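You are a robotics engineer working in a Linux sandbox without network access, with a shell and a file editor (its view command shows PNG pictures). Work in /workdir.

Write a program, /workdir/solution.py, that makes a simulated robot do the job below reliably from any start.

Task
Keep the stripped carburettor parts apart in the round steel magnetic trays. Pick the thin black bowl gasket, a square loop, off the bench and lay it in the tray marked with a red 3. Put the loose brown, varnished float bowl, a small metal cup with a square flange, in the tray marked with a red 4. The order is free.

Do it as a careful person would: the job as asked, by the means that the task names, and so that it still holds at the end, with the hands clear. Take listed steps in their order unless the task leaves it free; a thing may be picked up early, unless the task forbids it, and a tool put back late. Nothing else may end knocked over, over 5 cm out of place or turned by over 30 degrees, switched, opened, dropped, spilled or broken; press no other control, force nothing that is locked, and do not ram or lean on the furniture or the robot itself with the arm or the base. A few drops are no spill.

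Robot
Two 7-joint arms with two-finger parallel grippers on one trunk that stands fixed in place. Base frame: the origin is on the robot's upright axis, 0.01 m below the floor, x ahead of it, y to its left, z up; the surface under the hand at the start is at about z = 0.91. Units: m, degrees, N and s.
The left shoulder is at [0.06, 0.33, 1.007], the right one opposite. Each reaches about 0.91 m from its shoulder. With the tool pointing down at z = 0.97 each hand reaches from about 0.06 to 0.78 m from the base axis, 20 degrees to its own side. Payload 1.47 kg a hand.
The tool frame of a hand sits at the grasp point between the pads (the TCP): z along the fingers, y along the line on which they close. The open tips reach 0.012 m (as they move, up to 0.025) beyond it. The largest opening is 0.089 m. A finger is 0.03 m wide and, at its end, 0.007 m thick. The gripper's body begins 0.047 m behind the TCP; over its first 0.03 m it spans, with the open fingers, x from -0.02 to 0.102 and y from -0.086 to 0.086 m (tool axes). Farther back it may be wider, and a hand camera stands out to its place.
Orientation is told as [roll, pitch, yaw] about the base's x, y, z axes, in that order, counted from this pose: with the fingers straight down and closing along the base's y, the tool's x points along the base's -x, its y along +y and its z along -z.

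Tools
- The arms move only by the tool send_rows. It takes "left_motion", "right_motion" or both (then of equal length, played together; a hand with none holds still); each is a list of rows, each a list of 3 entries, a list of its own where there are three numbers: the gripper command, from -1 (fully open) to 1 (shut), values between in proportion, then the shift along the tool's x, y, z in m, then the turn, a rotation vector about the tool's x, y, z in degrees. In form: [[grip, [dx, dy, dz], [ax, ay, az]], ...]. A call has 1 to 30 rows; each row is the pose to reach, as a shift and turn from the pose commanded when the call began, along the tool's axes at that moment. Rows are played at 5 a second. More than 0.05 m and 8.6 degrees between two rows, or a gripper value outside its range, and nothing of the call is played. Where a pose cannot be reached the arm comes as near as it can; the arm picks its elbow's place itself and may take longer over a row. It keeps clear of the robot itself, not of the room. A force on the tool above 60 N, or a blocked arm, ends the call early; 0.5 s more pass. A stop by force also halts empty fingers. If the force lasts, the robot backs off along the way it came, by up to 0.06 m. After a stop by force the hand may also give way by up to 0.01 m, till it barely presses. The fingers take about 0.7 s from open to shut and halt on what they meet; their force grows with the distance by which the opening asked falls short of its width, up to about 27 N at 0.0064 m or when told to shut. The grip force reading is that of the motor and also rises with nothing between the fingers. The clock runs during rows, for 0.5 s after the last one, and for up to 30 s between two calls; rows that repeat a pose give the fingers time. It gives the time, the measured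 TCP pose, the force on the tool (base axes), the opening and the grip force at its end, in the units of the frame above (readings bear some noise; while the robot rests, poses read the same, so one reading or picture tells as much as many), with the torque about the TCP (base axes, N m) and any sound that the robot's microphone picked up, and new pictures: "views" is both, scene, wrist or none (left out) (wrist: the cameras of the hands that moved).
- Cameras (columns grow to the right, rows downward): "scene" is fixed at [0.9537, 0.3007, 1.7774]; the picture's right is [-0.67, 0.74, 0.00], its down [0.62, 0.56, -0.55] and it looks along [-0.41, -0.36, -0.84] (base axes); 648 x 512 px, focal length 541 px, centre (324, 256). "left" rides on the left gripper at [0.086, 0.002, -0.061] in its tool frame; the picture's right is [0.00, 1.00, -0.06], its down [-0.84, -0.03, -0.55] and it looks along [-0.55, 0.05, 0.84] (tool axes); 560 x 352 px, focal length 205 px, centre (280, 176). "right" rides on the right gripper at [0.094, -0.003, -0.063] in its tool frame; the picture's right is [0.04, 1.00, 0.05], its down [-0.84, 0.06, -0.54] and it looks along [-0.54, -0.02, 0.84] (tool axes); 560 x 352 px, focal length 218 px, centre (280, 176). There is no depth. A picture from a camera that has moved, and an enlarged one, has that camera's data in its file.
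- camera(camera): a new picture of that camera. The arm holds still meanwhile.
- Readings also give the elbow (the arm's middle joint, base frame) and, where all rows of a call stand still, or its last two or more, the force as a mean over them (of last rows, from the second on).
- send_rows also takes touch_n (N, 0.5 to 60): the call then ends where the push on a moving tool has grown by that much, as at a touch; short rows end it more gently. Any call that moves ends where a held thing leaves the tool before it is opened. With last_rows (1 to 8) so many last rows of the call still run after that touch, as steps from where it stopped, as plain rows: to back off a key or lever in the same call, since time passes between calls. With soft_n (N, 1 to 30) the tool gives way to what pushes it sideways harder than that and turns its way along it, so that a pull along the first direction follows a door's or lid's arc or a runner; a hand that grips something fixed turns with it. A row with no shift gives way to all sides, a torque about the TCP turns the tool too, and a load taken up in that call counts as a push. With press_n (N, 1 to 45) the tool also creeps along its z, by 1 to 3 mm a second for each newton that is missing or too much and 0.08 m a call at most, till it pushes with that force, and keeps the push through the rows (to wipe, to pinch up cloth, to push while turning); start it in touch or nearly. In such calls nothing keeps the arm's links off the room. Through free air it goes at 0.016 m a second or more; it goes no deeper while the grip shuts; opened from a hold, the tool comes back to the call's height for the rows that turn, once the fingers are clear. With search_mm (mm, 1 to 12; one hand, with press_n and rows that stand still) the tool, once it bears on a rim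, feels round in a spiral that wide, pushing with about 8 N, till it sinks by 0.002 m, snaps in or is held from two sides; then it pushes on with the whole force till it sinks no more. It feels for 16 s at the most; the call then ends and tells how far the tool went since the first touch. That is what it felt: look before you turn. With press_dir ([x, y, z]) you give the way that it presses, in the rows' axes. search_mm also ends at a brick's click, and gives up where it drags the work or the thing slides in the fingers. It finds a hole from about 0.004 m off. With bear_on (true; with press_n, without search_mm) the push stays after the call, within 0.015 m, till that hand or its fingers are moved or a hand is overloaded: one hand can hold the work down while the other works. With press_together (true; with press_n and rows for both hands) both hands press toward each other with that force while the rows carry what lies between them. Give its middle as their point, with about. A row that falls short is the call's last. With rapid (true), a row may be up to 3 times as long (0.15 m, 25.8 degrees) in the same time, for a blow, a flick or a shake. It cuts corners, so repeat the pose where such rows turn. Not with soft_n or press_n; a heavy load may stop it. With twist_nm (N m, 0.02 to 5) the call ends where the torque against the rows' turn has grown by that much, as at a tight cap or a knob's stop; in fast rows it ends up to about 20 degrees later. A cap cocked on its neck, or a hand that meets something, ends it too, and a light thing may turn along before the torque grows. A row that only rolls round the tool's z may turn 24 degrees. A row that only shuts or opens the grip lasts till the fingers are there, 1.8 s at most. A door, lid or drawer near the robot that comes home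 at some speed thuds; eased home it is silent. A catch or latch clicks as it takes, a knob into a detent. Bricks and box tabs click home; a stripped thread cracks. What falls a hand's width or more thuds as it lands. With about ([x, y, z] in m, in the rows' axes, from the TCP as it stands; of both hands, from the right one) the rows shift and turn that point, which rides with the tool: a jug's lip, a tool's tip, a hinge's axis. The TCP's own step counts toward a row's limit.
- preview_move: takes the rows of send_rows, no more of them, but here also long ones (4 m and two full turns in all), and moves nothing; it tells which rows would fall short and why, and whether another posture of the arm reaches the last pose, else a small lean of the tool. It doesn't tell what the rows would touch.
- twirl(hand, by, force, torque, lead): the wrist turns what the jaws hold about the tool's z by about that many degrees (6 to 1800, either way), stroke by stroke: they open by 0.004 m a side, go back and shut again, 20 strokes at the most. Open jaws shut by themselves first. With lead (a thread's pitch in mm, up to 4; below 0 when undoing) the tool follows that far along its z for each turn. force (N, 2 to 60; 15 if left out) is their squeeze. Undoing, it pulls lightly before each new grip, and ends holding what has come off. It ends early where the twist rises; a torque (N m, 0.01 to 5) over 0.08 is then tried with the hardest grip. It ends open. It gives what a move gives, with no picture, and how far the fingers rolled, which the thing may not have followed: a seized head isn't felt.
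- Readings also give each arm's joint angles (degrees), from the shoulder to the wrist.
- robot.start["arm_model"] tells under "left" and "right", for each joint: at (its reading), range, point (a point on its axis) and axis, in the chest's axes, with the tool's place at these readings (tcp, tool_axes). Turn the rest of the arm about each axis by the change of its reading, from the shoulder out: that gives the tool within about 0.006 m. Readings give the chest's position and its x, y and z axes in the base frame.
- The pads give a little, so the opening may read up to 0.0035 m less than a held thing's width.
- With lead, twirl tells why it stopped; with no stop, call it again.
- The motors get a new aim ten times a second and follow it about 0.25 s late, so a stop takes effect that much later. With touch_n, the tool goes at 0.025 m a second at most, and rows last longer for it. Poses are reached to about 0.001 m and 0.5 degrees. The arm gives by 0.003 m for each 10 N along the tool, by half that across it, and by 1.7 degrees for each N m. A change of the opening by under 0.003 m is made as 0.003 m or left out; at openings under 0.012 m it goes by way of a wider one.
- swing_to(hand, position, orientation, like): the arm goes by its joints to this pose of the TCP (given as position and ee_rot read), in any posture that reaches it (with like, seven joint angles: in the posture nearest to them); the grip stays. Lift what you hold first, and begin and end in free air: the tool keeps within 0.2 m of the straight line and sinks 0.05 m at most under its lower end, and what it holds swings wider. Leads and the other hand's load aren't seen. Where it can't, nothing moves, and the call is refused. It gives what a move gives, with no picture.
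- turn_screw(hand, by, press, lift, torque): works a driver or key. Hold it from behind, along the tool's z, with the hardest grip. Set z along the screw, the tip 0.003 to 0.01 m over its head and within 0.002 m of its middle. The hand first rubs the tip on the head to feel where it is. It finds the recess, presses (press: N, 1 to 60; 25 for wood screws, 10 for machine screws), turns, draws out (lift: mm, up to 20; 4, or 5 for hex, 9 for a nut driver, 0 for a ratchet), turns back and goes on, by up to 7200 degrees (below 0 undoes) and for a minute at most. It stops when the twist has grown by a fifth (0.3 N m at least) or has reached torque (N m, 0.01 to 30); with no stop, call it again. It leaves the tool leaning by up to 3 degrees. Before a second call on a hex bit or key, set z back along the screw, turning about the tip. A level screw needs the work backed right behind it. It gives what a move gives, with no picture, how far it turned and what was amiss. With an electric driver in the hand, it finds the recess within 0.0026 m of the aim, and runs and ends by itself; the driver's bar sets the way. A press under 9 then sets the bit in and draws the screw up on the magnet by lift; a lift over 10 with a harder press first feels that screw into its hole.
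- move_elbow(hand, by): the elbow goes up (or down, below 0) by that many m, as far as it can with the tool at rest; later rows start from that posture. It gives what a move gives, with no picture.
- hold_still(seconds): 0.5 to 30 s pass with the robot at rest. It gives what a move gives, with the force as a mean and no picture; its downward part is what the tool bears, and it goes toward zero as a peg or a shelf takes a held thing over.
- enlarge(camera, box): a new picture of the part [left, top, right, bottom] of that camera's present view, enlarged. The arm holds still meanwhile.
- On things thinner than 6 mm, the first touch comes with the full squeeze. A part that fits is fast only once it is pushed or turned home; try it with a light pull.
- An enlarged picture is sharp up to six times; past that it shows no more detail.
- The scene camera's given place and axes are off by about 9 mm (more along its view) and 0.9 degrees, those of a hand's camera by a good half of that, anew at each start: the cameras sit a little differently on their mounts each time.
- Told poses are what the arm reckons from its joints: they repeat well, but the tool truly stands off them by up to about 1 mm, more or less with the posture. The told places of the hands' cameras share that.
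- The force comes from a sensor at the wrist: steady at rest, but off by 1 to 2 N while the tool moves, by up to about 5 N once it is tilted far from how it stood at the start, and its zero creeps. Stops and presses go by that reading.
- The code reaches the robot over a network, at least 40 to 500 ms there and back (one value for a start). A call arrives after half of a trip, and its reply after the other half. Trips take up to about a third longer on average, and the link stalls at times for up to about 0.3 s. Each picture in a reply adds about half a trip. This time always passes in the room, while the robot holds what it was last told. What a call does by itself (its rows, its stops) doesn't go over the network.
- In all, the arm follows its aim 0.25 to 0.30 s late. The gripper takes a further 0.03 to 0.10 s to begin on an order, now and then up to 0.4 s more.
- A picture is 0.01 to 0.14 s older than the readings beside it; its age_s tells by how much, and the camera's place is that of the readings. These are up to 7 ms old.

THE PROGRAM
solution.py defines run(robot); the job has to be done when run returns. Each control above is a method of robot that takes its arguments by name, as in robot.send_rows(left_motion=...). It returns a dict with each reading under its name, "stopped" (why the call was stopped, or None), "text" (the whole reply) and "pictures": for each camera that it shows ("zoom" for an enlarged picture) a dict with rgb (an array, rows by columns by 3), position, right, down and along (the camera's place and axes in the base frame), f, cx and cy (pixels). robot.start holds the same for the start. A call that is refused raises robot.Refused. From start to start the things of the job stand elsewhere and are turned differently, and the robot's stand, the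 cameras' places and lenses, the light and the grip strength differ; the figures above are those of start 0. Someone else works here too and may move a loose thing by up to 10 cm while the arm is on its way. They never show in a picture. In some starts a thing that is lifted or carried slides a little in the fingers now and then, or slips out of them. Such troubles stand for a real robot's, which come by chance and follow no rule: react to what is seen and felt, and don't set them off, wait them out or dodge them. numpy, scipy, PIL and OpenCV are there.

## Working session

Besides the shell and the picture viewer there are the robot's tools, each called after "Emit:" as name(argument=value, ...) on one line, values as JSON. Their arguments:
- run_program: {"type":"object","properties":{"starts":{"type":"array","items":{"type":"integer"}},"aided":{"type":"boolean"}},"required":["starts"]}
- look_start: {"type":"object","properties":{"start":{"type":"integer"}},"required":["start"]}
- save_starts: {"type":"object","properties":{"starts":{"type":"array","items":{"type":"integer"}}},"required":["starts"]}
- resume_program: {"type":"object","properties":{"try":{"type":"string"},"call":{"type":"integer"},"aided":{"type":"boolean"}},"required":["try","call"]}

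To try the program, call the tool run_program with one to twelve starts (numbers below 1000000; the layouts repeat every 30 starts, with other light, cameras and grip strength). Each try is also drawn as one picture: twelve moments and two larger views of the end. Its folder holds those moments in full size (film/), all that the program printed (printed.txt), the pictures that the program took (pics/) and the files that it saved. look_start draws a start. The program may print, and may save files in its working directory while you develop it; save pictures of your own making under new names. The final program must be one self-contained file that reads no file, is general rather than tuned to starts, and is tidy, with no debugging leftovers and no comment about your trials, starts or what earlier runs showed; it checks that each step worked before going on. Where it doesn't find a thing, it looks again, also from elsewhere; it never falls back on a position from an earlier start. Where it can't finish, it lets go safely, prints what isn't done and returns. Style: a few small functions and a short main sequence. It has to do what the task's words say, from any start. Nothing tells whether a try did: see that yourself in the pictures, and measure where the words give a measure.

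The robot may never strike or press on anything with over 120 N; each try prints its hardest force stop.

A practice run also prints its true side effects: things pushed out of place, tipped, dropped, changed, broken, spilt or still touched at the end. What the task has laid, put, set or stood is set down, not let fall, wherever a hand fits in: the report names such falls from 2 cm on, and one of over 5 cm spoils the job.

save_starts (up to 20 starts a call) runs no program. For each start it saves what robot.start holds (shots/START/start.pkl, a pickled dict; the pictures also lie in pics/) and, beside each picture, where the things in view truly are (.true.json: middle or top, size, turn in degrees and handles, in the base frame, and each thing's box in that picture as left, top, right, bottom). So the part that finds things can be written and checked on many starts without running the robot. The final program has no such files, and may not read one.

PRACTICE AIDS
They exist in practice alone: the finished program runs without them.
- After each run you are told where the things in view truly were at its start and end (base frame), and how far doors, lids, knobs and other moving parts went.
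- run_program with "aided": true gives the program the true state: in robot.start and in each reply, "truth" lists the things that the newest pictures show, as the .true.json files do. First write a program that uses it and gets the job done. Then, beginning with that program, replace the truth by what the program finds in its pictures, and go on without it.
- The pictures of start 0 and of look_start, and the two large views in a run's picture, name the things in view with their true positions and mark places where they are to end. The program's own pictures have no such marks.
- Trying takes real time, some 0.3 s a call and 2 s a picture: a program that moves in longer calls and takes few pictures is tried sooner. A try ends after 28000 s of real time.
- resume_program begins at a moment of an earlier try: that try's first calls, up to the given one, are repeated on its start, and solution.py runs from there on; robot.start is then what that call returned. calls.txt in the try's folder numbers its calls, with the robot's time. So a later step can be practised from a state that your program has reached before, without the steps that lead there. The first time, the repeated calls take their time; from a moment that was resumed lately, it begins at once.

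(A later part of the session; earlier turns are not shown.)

```bash
cd /workdir && ls dev runs | head -80 && cat dev/sum.sh && sh dev/sum.sh 012
```

```text
dev:
lib0.py
m.py
m0.png
m12.png
m18.png
m24.png
m6.png
mock.py
mont.py
p1_head.py
p2_arm.py
p3_truth.py
p4_plan.py
p5_act.py
p9_spy.py
pp.sh
sum.sh
v.png
v2.png

runs:
003_start0
004_start0
005_start0
006_start0
007_start0
007_start30
007_start60
008_start0
009_start0
010_start0
010_start10
010_start15
010_start23
011_start0
012_start0
012_start10
012_start15
012_start23
for d in /workdir/runs/$1_*; do echo "== $d"; grep -E -v '^  +(#|T)' $d/log.txt; grep '!!' $d/log.txt | sed -E 's/ \[.*elb//' | cut -c1-200; echo "previews short: $(grep -c preview $d/log.txt) minelb $(grep -o 'elb [0-9.]*' $d/log.txt | sort | head -1)"; done
== /workdir/runs/012_start0
PLAN gasket [ 0.462 -0.174] 18 left lean 38 head -72 -8 gc 0.0 goal [0.876 0.096] str 0.621 maxlift 0.071 cpu 0.3
PLAN float bowl [ 0.356 -0.074] 97 right lean 25 head 7 10 gc 0.0 goal [ 0.801 -0.094] str 0.616 maxlift 0.05 cpu 0.2
previews short: 0 minelb elb 1.1219
== /workdir/runs/012_start10
PLAN gasket [0.381 0.088] -13 left lean 30 head -13 -11 gc 0.0 goal [0.873 0.294] str 0.615 maxlift 0.05 cpu 0.3
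gasket: stopped in row 20 (left hand): the held thing left the tool; the commanded pose is now the measured one
PLAN gasket [0.597 0.465] 61 left lean 30 head -29 -27 gc 0.0 goal [0.873 0.294] str 0.619 maxlift 0.05 cpu 0.3
gasket: stopped in row 12 (left hand): the held thing left the tool; the commanded pose is now the measured one
PLAN gasket [0.772 0.313] 122 left lean 25 head 32 21 gc 0.0 goal [0.873 0.294] str 0.639 maxlift 0.05 cpu 0.3
gasket: the fingers did not close on it properly
PLAN gasket [0.772 0.313] 122 left lean 25 head 32 21 gc 0.0 goal [0.873 0.294] str 0.639 maxlift 0.05 cpu 0.3
gasket: the fingers did not close on it properly
PLAN gasket [0.772 0.313] 122 left lean 25 head 32 21 gc 0.0 goal [0.873 0.294] str 0.639 maxlift 0.05 cpu 0.3
gasket: the fingers did not close on it properly
PLAN gasket [0.772 0.313] 122 left lean 25 head 32 21 gc 0.0 goal [0.873 0.294] str 0.639 maxlift 0.05 cpu 0.3
PLAN gasket [0.878 0.279] 109 left lean 40 head 19 12 gc 0.0 goal [0.922 0.277] str 0.629 maxlift 0.039 cpu 0.3
gasket: nothing was felt under the hand
PLAN gasket [0.878 0.279] 109 left lean 40 head 19 12 gc 0.0 goal [0.922 0.277] str 0.629 maxlift 0.039 cpu 0.3
gasket: nothing was felt under the hand
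PLAN float bowl [ 0.767 -0.258] 96 NONE cpu 0.1
PLAN float bowl [ 0.767 -0.258] 96 right lean 25 head 6 8 gc 0.0 goal [0.45 0.  ] str 0.374 maxlift 0.018 cpu 0.2
PLAN float bowl [0.451 0.001] 98 left lean 38 head -172 -2 gc 0.0 goal [0.871 0.069] str 0.644 maxlift 0.053 cpu 0.5
  #26 27.8 carry l 28 1.2733 !!stopped in row 20 (left hand): the held thing left the tool; the commanded pose is now the measured  
  #42 50.3 carry l 12 1.1909 !!stopped in row 12 (left hand): the held thing left the tool; the commanded pose is now the measured  
previews short: 7 minelb elb 1.077
== /workdir/runs/012_start15
PLAN gasket [ 0.45  -0.077] -163 right lean 38 head 17 12 gc 0.0 goal [ 0.879 -0.035] str 0.64 maxlift 0.05 cpu 0.3
PLAN float bowl [0.31  0.004] -39 right lean 30 head 51 18 gc 0.0 goal [ 0.858 -0.192] str 0.625 maxlift 0.05 cpu 0.2
previews short: 0 minelb elb 1.074
== /workdir/runs/012_start23
PLAN gasket [ 0.371 -0.078] 139 left lean 25 head -41 -35 gc 0.0 goal [0.845 0.179] str 0.623 maxlift 0.054 cpu 0.3
gasket: stopped in row 17 (left hand): the held thing left the tool; the commanded pose is now the measured one
PLAN gasket [0.768 0.066] 165 left lean 25 head -15 -19 gc 0.0 goal [0.845 0.179] str 0.62 maxlift 0.05 cpu 0.3
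gasket: nothing was felt under the hand
PLAN gasket [0.874 0.234] 169 left lean 38 head -11 -15 gc 0.0 goal [0.917 0.223] str 0.633 maxlift 0.039 cpu 0.3
PLAN gasket [0.881 0.259] -9 NONE cpu 0.2
PLAN gasket [0.881 0.259] -9 left lean 33 head -9 -9 gc 0.0 goal [ 0.53  -0.085] str 0.463 maxlift 0.051 cpu 0.3
gasket: the fingers did not close on it properly
PLAN gasket [0.88 0.26] -14 NONE cpu 0.2
PLAN gasket [0.88 0.26] -14 left lean 30 head -14 -17 gc 0.0 goal [ 0.53  -0.085] str 0.459 maxlift 0.083 cpu 0.3
PLAN gasket [ 0.534 -0.084] -18 NONE cpu 0.2
PLAN gasket [ 0.534 -0.084] -18 left lean 25 head -18 -17 gc 0.0 goal [ 0.53  -0.085] str 0.478 maxlift 0.018 cpu 0.3
PLAN gasket [ 0.531 -0.084] -17 NONE cpu 0.2
PLAN gasket [ 0.531 -0.084] -17 left lean 25 head -17 -17 gc 0.0 goal [ 0.53  -0.085] str 0.478 maxlift 0.018 cpu 0.3
PLAN gasket [ 0.53  -0.084] -17 NONE cpu 0.2
PLAN gasket [ 0.53  -0.084] -17 left lean 25 head -17 -17 gc 0.0 goal [ 0.53  -0.085] str 0.478 maxlift 0.018 cpu 0.3
PLAN float bowl [0.417 0.036] -114 left lean 38 head -24 -21 gc 0.0 goal [0.856 0.02 ] str 0.639 maxlift 0.05 cpu 0.2
  #28 26.4 carry l 20 1.1949 !!stopped in row 17 (left hand): the held thing left the tool; the commanded pose is now the measured  
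previews short: 0 minelb elb 1.0801
```

```bash
cd /workdir && cat dev/p1_head.py dev/p2_arm.py dev/p3_truth.py
```

```text
"""Lay the bowl gasket in tray 3 and the loose float bowl in tray 4.

The trays stand at the edge of the arms' reach, so a part is picked up with the
hand already leaning, carried level and low round the carburettor bank, and set
down by touch. A hand's pose is (x, y, z, heading, lean): its camera faces the
heading, and its fingers lean that way from the vertical.
"""
from dataclasses import dataclass

import cv2
import numpy as np
from scipy import ndimage
from scipy.spatial.transform import Rotation

GASKET, BOWL = "gasket", "float bowl"
TRAY_OF = {GASKET: 3, BOWL: 4}

TRAY_RADIUS, TRAY_FLOOR, TRAY_RIM = 0.075, 0.0115, 0.037
BANK_HALF_LENGTH = 0.15
BANK_PROFILE = ((0.03, 0.045, 0.066, 0.085, 0.086), (0.128, 0.122, 0.085, 0.03, 0.0))  # half width, height
BOWL_HEIGHT = 0.058

FULL_OPENING = 0.0888
WRIST_REACH = 0.645
TOOL_DOWN = np.diag([-1.0, 1.0, -1.0])
UP = np.array([0.0, 0.0, 1.0, 0.0, 0.0])


class Failed(Exception):
    """A step did not work out."""


@dataclass
class Seen:
    """A thing's middle, the height that it rests on, its turn and how well it matched."""
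    xy: np.ndarray
    z: float
    yaw: float = 0.0
    score: float = 0.0


class Grid:
    """A square raster on a level plane; columns run along x and rows along y."""

    def __init__(self, middle, half, cell):
        self.cell, self.size = cell, 2 * round(half / cell) + 1
        self.origin = np.asarray(middle, float) - cell * (self.size // 2)

    def points(self):
        steps = self.cell * np.arange(self.size)
        return self.origin + np.dstack(np.meshgrid(steps, steps))

    def read(self, raster, xy):
        index = np.clip(np.rint((xy - self.origin) / self.cell).astype(int), 0, self.size - 1)
        return raster[index[..., 1], index[..., 0]]


WORK = Grid((0.6, 0.15), 0.7, 0.005)


def turned(xy, degrees):
    """Points turned about the vertical."""
    xy, c, s = np.asarray(xy, float), np.cos(np.radians(degrees)), np.sin(np.radians(degrees))
    return np.stack([c * xy[..., 0] - s * xy[..., 1], s * xy[..., 0] + c * xy[..., 1]], -1)


def wrapped(degrees):
    return (degrees + 180.0) % 360.0 - 180.0


def length(vectors):
    return np.linalg.norm(vectors, axis=-1)


# ---------------------------------------------------------------- arms

def tool_axes(heading, lean):
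    turn = Rotation.from_euler("yz", [-lean, heading], degrees=True)
    return turn.as_matrix() @ np.diag([1.0, -1.0, -1.0])


class Arm:
    def __init__(self, robot, side):
        self.robot, self.side, self.reading = robot, side, robot.start
        self.sign = 1 if side == "left" else -1
        self.shoulder = np.add(robot.start["chest position"], robot.start["arm_model"][side]["point"][0])
        self.grip = -1.0

    def read(self, name):
        return np.array(self.reading[f"{self.side}_{name}"])

    def axes(self):
        return Rotation.from_euler("xyz", self.read("ee_rot"), degrees=True).as_matrix() @ TOOL_DOWN

    def bearing(self, places):
        """The direction from the shoulder to these places."""
        return np.degrees(np.arctan2(places[..., 1] - self.shoulder[1], places[..., 0] - self.shoulder[0]))

    def unwound(self, heading, place):
        """The same heading, counted so that the wrist is turned by under half a turn."""
        return self.bearing(place) + wrapped(heading - self.bearing(place))

    def pose(self):
        place, axes = self.read("position"), self.axes()
        heading, lean = np.degrees(np.arctan2([axes[0, 1], axes[2, 0]], [-axes[1, 1], -axes[2, 2]]))
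        return np.array([*place, self.unwound(heading, place), lean])

    def stretch(self, poses):
        """How far the wrist joint is from the shoulder in these poses."""
        heading, lean = np.radians(poses[..., 3]), np.radians(poses[..., 4])
        along = np.stack([np.sin(lean) * np.cos(heading), np.sin(lean) * np.sin(heading), -np.cos(lean)], -1)
        flange = poses[..., :3] - 0.247 * along - self.shoulder
        return np.hypot((flange * along).sum(-1), length(np.cross(flange, along)) - 0.076)

    def drawn_in(self, pose):
        """The pose, drawn toward the shoulder as far as the reach demands."""
        excess = max(self.stretch(pose) - WRIST_REACH, 0.0)
        return np.r_[pose[:2] - turned((1.05 * excess, 0), self.bearing(pose)), pose[2:]]

    def motion(self, poses):
        place, axes = self.read("position"), self.axes()
        return {f"{self.side}_motion": [
            [self.grip, (axes.T @ (self.drawn_in(pose)[:3] - place)).tolist(),
             Rotation.from_matrix(axes.T @ tool_axes(*pose[3:])).as_rotvec(degrees=True).tolist()]
            for pose in poses]}

    def can_follow(self, poses):
        try:
            return "fall short" not in self.robot.preview_move(**self.motion(poses))["text"]
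        except self.robot.Refused:
            return False

    def move(self, *poses, step=0.04, **options):
        """Go through the poses at an even pace; gives the reason if it was stopped."""
        way = np.array([self.pose(), *poses])
        legs = np.diff(way, axis=0)
        marks = np.r_[0, np.cumsum(np.maximum(length(legs[:, :3]) / step, length(legs[:, 3:]) / 7) + 1e-6)]
        ticks = np.linspace(0, marks[-1], int(np.ceil(marks[-1])) + 1)[1:]
        rows = np.column_stack([np.interp(ticks, marks, column) for column in way.T])
        for batch in np.array_split(rows, -(-len(rows) // 30)):
            self.reading = self.robot.send_rows(**self.motion(batch), **options)
            if self.reading["stopped"]:
                return self.reading["stopped"]
        return None

    def go(self, *poses, **options):
        """A move that must not be stopped."""
        stopped = self.move(*poses, **options)
        if stopped:
            raise Failed(stopped)

    def set_opening(self, opening):
        self.grip = float(np.clip(1 - 2 * opening / FULL_OPENING, -1, 1))
        self.reading = self.robot.send_rows(**{f"{self.side}_motion": [[self.grip, [0, 0, 0], [0, 0, 0]]]})

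    def rise(self, z):
        pose = self.pose()
        if pose[2] < z - 0.005:
            self.move(pose + (z - pose[2]) * UP)

    def swing(self, pose):
        """Go through free air to a pose, ending with the elbow up."""
        turn = Rotation.from_matrix(tool_axes(*pose[3:]) @ TOOL_DOWN).as_euler("xyz", degrees=True)
        posture = [-self.sign * float(self.bearing(pose)), -40, 0, 130, 0, 60, 0]
        try:
            self.reading = self.robot.swing_to(hand=self.side, position=pose[:3].tolist(),
                                               orientation=turn.tolist(), like=posture)
        except self.robot.Refused:
            self.move(pose)


NAMES={GASKET:'hardened old gasket',BOWL:'spare float bowl'}
LOOKOUTS=[(0.42,0.36,1.2,-25,45),(0.36,0.24,1.2,-30,12)]
def pixels(p,X):
    d=np.asarray(X,float)-p['position']; z=d@p['along']
    return np.stack([p['cx']+p['f']*(d@p['right'])/z,p['cy']+p['f']*(d@p['down'])/z],-1)
class World:
    def __init__(s,robot):
        s.robot=robot; s.arms=[Arm(robot,'left'),Arm(robot,'right')]; s.bench=.9; s.doubt=.013; s.parts={}
    def T(s): return s.robot.T
    def zoom(s,cam,p,X,rad):
        u=pixels(p,X); k=p['f']*rad/((np.array(X)-p['position'])@p['along']); H,W=p['rgb'].shape[:2]
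        if 0<u[0]<W and 0<u[1]<H and k>0: s.robot.enlarge(camera=cam,box=[int(max(0,u[0]-k)),int(max(0,u[1]-k)),int(min(W,u[0]+k)),int(min(H,u[1]+k))])
    def park(s,but=None):
        for a in s.arms:
            P=np.array(LOOKOUTS[0])*[1,a.sign,1,a.sign,1]
            if a is not but and length(a.pose()[:3]-P[:3])>.02: a.rise(s.bench+.21); a.swing(P)
    def survey(s):
        s.park(); T=s.T()
        for c in ('scene','left','right'):
            s.robot.tag='survey'; p=s.robot.camera(camera=c)['pictures'][c]
            for n in (3,4): s.robot.tag=f'ztray{n}'; s.zoom(c,p,T[f'magnetic tray {n}']['top'],.09)
            for n in NAMES: s.robot.tag='z'+n; s.zoom(c,p,T[NAMES[n]]['centre'],.085)
        s.trays={n:Seen(np.array(T[f'magnetic tray {n}']['top'][:2]),s.bench+TRAY_FLOOR) for n in (3,4)}
        b=T['carburettor bank']; s.bank=Seen(np.array(b['centre'][:2]),s.bench,b['yaw'])
        for n in NAMES: s.get(n)
    def get(s,n):
        t=s.T()[NAMES[n]]; xy=np.array(t['centre'][:2]); s.parts[n]=Seen(xy,s.support(xy),t['yaw']); return s.parts[n]
    def find(s,n):
        for a in s.arms:
            if a.pose()[2]<1.15: s.robot.tag='after '+n; s.robot.camera(camera=a.side)
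        return s.get(n)
    def look(s,cam,n,xy):
        s.robot.tag='hover '+n; s.robot.camera(camera=cam); return s.get(n)
    def check_tray(s,cam,n):
        s.robot.tag=f'overtray{n}'; s.robot.camera(camera=cam); s.trays[n].xy=np.array(s.T()[f'magnetic tray {n}']['top'][:2]); return s.trays[n]
    def in_tray(s,n): return length(s.parts[n].xy-s.trays[TRAY_OF[n]].xy)<.025
    def support(s,xy): return s.bench+TRAY_FLOOR*any(length(t.xy-xy)<.05 for t in s.trays.values())
    def felt(s,dz):
        if abs(dz)<s.doubt: s.bench+=dz; s.doubt=.004
        for t in s.trays.values(): t.z=s.bench+TRAY_FLOOR
    def heights(s,name,margin):
        P=WORK.points(); H=np.zeros(P.shape[:2])
        for t in s.trays.values(): H[length(P-t.xy)<TRAY_RADIUS+margin]=TRAY_RIM
        if name!=BOWL and s.parts.get(BOWL): b=s.parts[BOWL]; H[length(P-b.xy)<.045+margin]=b.z-s.bench+BOWL_HEIGHT
        Q=np.abs(turned(P-s.bank.xy,-s.bank.yaw))-margin; H=np.maximum(H,np.interp(Q[...,1],*BANK_PROFILE)*(Q[...,0]<BANK_HALF_LENGTH))
        return H+s.bench
    def free_spot(s,name):
        P=WORK.points()[s.heights(name,.12)<=s.bench]; return Seen(P[np.argmin(length(P-(.45,0)))],s.bench)
```

```bash
cd /workdir && cat dev/p4_plan.py dev/p5_act.py dev/p9_spy.py
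```

```text
# ---------------------------------------------------------------- planning

@dataclass
class Grip:
    """A way to hold a part. Its middle lies at `offset` (ahead, left) from the TCP and its foot `depth` below."""
    heading: float
    lean: float
    offset: tuple
    depth: float
    opening: float
    widths: tuple
    cost: float = 0.0

    def pose_at(self, spot, heading):
        return np.array([*(spot.xy - turned(self.offset, heading)), spot.z + self.depth, heading, self.lean])

    def hand_points(self):
        """Points on the underside of the hand and wrist, as (ahead, left, up) from the TCP."""
        finger = self.opening / 2 + 0.012
        bars = [(x, y, z) for x in (-0.018, 0.018) for y, z in ((finger, -0.02), (finger + 0.03, -0.05))]
        bars += [(0.11, 0.02, -0.05), (-0.053, 0.02, -0.073), (-0.056, 0.02, -0.113), (-0.025, 0.05, -0.1),
                 (-0.035, 0.055, -0.15), (-0.095, 0.09, -0.215), (-0.125, 0.09, -0.245)]
        points = [(x, y * share, z) for x, y, z in bars for share in (-1, -0.5, 0, 0.5, 1)]
        return points @ tool_axes(0, self.lean).T

    def load_points(self):
        rim = np.add(self.offset, [(x, y) for x in (-0.037, 0, 0.037) for y in (-0.04, 0, 0.04)])
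        return np.c_[rim, np.full(len(rim), -self.depth)]


@dataclass
class Plan:
    arm: Arm
    grip: Grip
    pick: np.ndarray
    place: np.ndarray
    goal: Seen
    carry: np.ndarray = None


def grips(name, part):
    """The gasket is pinched by one wall with the fingers' lowest corners; the bowl is held across its cup."""
    for lean in (15, 20, 25, 30, 33, 36, 38, 40, 42):
        sin, cos = np.sin(np.radians(lean)), np.cos(np.radians(lean))
        for quarter in range(4):
            heading, across_length = part.yaw + 90 * quarter, quarter % 2
            if name == GASKET:
                ahead, aside = (0.014, 0.033) if across_length else (0.017, 0.029)
                for left in (-aside, aside):
                    yield Grip(heading, lean, (ahead + 0.0256 * sin - 0.015 * cos, left),
                               0.0256 * cos + 0.015 * sin, 0.026, (0.0012, 0.006))
            elif across_length:
                yield Grip(heading, lean, (0.014 * sin, 0), 0.034, FULL_OPENING, (0.058, 0.070))
            else:
                yield Grip(heading, lean, (0.014 * sin, 0), 0.034, FULL_OPENING, (0.049, 0.062), cost=1.5)


def clear_height(poses, points, heights):
    """The lowest TCP height at which none of the points is inside the height map."""
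    xy = poses[..., None, :2] + turned(points[:, :2], poses[..., None, 3])
    return (WORK.read(heights, xy) - points[:, 2]).max(-1)


def strain(arm, poses):
    """How awkward poses are for the arm: stretched, folded up or twisted."""
    back = 0.247 * np.sin(np.radians(poses[..., 4:]))
    wrist_out = length(poses[..., :2] - back * turned((1, 0), poses[..., 3]) - arm.shoulder[:2])
    stretch = arm.stretch(poses)
    return (20 * np.maximum(stretch - 0.62, 0) + 250 * np.maximum(stretch - WRIST_REACH, 0)
            + 100 * np.maximum(0.32 - wrist_out, 0) ** 2 + ((poses[..., 3] - arm.bearing(poses)) / 110) ** 4)


def pose_cost(arm, grip, poses, maps, reach):
    """Strain, plus a charge for coming near things; infinite where the hand does not fit."""
    tight, *wider = (clear_height(poses, grip.hand_points(), heights) - poses[..., 2] for heights in maps)
    cost = strain(arm, poses) + sum(np.clip(40 * (overlap + 0.025), 0, 1.5) for overlap in wider)
    return np.where((tight > -0.003) | (arm.stretch(poses) > reach), np.inf, cost)


def route(plan, heights, bench):
    """A smooth way from pick to place that keeps the part low, going round things rather than over them."""
    t = np.linspace(0, 1, 37)[:, None]
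    blend = np.hstack([(1 - t) ** 3, 3 * t * (1 - t) ** 2, 3 * t ** 2 * (1 - t), t ** 3])
    load = plan.grip.load_points()
    points = np.vstack([plan.grip.hand_points() - (0, 0, 0.008), load])
    best, random = np.linspace(plan.pick, plan.place, 4), np.random.default_rng(0)
    for spread in (1, 0.5, 0.25, 0.1):
        controls = np.repeat(best[None], 300, 0)
        controls[1:, 1:3] += spread * random.normal(size=(299, 2, 5)) * (0.2, 0.25, 0, 30, 0)
        ways = blend @ controls
        ways[..., 2] = ndimage.grey_dilation(np.maximum(
            clear_height(ways, points, heights) + 0.013, bench + plan.grip.depth + 0.018),
            structure=[[-0.02, -0.01, 0, 0, 0, -0.01, -0.02]], mode="nearest")
        beneath = clear_height(ways, load, heights) - plan.grip.depth - bench
        risk = 1 + 15 * (ways[..., 2] - plan.grip.depth - bench) + 60 * beneath
        steps = length(np.gradient(ways[..., :4] * (1, 1, 1, 0.002), axis=1))
        winner = np.argmin((steps * risk).sum(1) + strain(plan.arm, ways).mean(1))
        best = controls[winner]
    return ways[winner]


def approach(plan, bench):
    """The way from where the hand is to the pose above the part from which it takes a close look."""
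    here, hover = plan.arm.pose(), plan.pick + 0.075 * UP
    if length(here[:2] - hover[:2]) < 0.03 and length(here[3:] - hover[3:]) < 15:
        return [hover]
    over = np.linspace(here, hover, 5)
    over[:, 2] = np.maximum(over[:, 2], bench + 0.2)
    return [*over, hover]


def make_plan(world, name, part, goal):
    """The easiest way for one hand to take the part to the goal, or None."""
    maps = [world.heights(name, margin) for margin in (0.005, 0.015, 0.03)]
    options = []
    for grip in grips(name, part):
        for arm in world.arms:
            pick = grip.pose_at(part, arm.unwound(grip.heading, part.xy))
            places = np.array([grip.pose_at(goal, arm.bearing(goal.xy) + turn) for turn in range(-80, 81, 8)])
            costs = pose_cost(arm, grip, places, maps, WRIST_REACH + 0.012) + np.abs(places[:, 3] - pick[3]) / 200
            away = min(length((arm.pose() - pick) * (10, 10, 0, 0.02, 0.02)), 0.5)
            cost = costs.min() + pose_cost(arm, grip, pick, maps, WRIST_REACH) + grip.cost + away
            if np.isfinite(cost):
                options.append((cost + abs(grip.lean - 25) / 50, Plan(arm, grip, pick, places[costs.argmin()], goal)))
    for _, plan in sorted(options, key=lambda option: option[0])[:40]:
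        way = [*approach(plan, world.bench), plan.pick]
        if plan.arm.can_follow(way):
            plan.carry = route(plan, maps[1], world.bench)
            if plan.arm.can_follow([*way, *plan.carry[::2], plan.place]):
                return plan
    return None


# ---------------------------------------------------------------- handling

def line_up(world, name, part):
    """Bring a hand over the part, and plan anew until a close look shows it where the plan has it."""
    for _ in range(5):
        plan = (make_plan(world, name, part, world.trays[TRAY_OF[name]])
                or make_plan(world, name, part, world.free_spot(name)))
        if plan is None:
            raise Failed("no hand can get at it")
        world.park(but=plan.arm)
        plan.arm.go(*approach(plan, world.bench))
        planned, part = part, world.look(plan.arm.side, name, part.xy)
        if part is None:
            raise Failed("it is not where it was seen")
        turn = wrapped(2 * (part.yaw - planned.yaw)) / 2
        if length(part.xy - planned.xy) < 0.008 and abs(turn) < 6:
            plan.pick = plan.grip.pose_at(part, plan.pick[3] + turn)
            return plan
    raise Failed("it does not stay in one place")


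def touch_down(arm, pose, doubt):
    """Sink until something bears the hand; that is expected within `doubt` of the pose's height."""
    if not arm.move(pose + (doubt + 0.003) * UP, touch_n=4):
        for force in (2, 3.5):
            if not arm.move(pose - (doubt + 0.008) * UP, step=0.002, touch_n=force):
                raise Failed("nothing was felt under the hand")
            if arm.pose()[2] < pose[2] + doubt:
                break


def holding(plan):
    return plan.grip.widths[0] < plan.arm.read("width") < plan.grip.widths[1]


def pick_up(world, name, plan):
    arm, grip = plan.arm, plan.grip
    arm.set_opening(grip.opening)
    arm.go(plan.pick + 0.055 * UP)
    if name == GASKET:
        touch_down(arm, plan.pick, world.doubt)
        world.felt(arm.pose()[2] - plan.pick[2])
        arm.go(arm.pose() - 0.0015 * UP)
    else:
        arm.go(plan.pick, touch_n=4)
    arm.set_opening(0)
    if not holding(plan):
        raise Failed("the fingers did not close on it properly")


def carry(plan):
    plan.arm.go(np.r_[plan.pick[:2], plan.carry[0, 2], plan.pick[3:]], step=0.008)
    plan.arm.go(*plan.carry[1:], step=0.03)
    if plan.arm.read("width") < plan.grip.widths[0] / 2:
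        raise Failed("it slipped out on the way")


def set_down(world, name, plan):
    arm, goal = plan.arm, plan.goal
    if goal is world.trays[TRAY_OF[name]]:
        goal = world.check_tray(arm.side, TRAY_OF[name])
    place = plan.grip.pose_at(Seen(goal.xy, world.support(goal.xy)), plan.place[3])
    arm.go(np.r_[place[:2], arm.pose()[2:]], step=0.02)
    touch_down(arm, place, world.doubt)
    let_go(arm)


def let_go(arm):
    """Open just enough to free the part, and open wide only above it."""
    arm.set_opening(arm.read("width") + 0.013)
    arm.move(arm.pose() + 0.075 * UP, step=0.015)
    arm.set_opening(FULL_OPENING)


def back_off(world, arm):
    """After a failed step: set down whatever is still held and get the open hand clear."""
    if arm.grip > 0.9 and arm.read("width") > 0.001:
        pose = arm.pose()
        if pose[2] > world.support(pose[:2]) + 0.036:
            arm.move(pose + (world.bench - pose[2]) * UP, touch_n=2.5)
    if arm.grip > -1:
        let_go(arm)
    arm.rise(world.bench + 0.12)


def stow(world, name):
    """Move a part until it is seen lying in its tray."""
    for _ in range(8):
        try:
            part = world.find(name)
            if part is None or world.in_tray(name):
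                return
            plan = line_up(world, name, part)
            pick_up(world, name, plan)
            carry(plan)
            set_down(world, name, plan)
        except (Failed, world.robot.Refused) as reason:
            print(f"{name}: {reason}")
            for arm in world.arms:
                back_off(world, arm)


def run(robot):
    world = World(robot)
    world.survey()
    for name in TRAY_OF:
        stow(world, name)
    world.park()


# ---- development wrapper
import sys,pickle,time,traceback,inspect
class Spy:
    def __init__(s,r):
        s.r=r; s.start=r.start; s.Refused=r.Refused; s.T={}; s.tag='start'; s.pics=[]; s.n=0; s.last={}; s.state=r.start; s.note('start',{},r.start)
    def note(s,name,kw,out):
        for t in out.get('truth',[]): s.T[t['name']]=t
        who='/'.join(f.function for f in inspect.stack(0)[2:7][::-1] if f.function not in('run','_run','stow','go','move','<module>','_run_code','_run_module_as_main','__init__'))
        for c,p in (out.get('pictures') or {}).items():
            s.pics.append(dict(n=s.n,tag=s.tag,who=who,cam=kw.get('camera',c),zoom=c=='zoom',pic=p,T=dict(s.T),trays=[t for t in out.get('truth',[]) if t['name']=='magnetic tray'],state={k:v for k,v in (out if 'left_position' in out else s.state).items() if k.startswith(('left_','right_'))}))
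        if 'left_position' in out:
            s.state=out
            h=kw.get('hand') or ('left' if 'left_motion' in kw else 'right')
            ex=' '.join(f'!!{k}:{str(v)[:110]}' for k,v in out.items() if not k.startswith(('left_','right_','chest','stopped')) and 'joints allow' not in k and k not in('text','truth','pictures','time_s','arm_model') and v)
            st=out['stopped'] or ''; st='TOUCH' if 'as much as was asked' in st else ('!!'+st[:100] if st else '')
            print(f'  #{s.n} {out["time_s"]} {who} {h[0]}',len(kw.get(h+'_motion',[])),*[out[f'{h}_{k}'] for k in('position','ee_rot','wrist_force','width','joint angles')],'elb',out[h+'_elbow'][2],st,ex)
        if name=='preview_move' and 'short' in out['text']: print(f'  #{s.n} preview',out['text'][:170])
        for n in('hardened old gasket','spare float bowl','magnetic tray 3','magnetic tray 4','carburettor bank'):
            t=s.T.get(n)
            if t:
                v=(t.get('centre',t.get('top')),t['yaw'],t.get('tilt'))
                if s.last.get(n)!=v: print('      T',n[-6:],*v); s.last[n]=v
    def __getattr__(s,name):
        def call(**kw):
            s.n+=1
            try: out=getattr(s.r,name)(**kw)
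            except s.Refused as e: print(f'  #{s.n} !!REFUSED',name,e); raise
            s.note(name,kw,out); return out
        return call
_run=run; _mp=make_plan
def make_plan(w,n,p,g):
    t=time.process_time(); P=_mp(w,n,p,g)
    print('PLAN',n,p.xy.round(3),round(float(p.yaw)),*( (P.arm.side,'lean',P.grip.lean,'head',round(P.pick[3]),round(P.place[3]),'gc',P.grip.cost,'goal',g.xy.round(3),'str',P.arm.stretch(P.place).round(3),'maxlift',(P.carry[:,2].max()-P.pick[2]).round(3)) if P else ('NONE',)),'cpu',round(time.process_time()-t,1))
    return P
def run(robot):
    o=sys.stdout; sys.stdout=open('log.txt','w',buffering=1); s=Spy(robot)
    try: _run(s)
    except Exception: print(traceback.format_exc()); print('CRASH',file=o)
    finally: pickle.dump(s.pics,open('pics.pkl','wb')); sys.stdout=o
```

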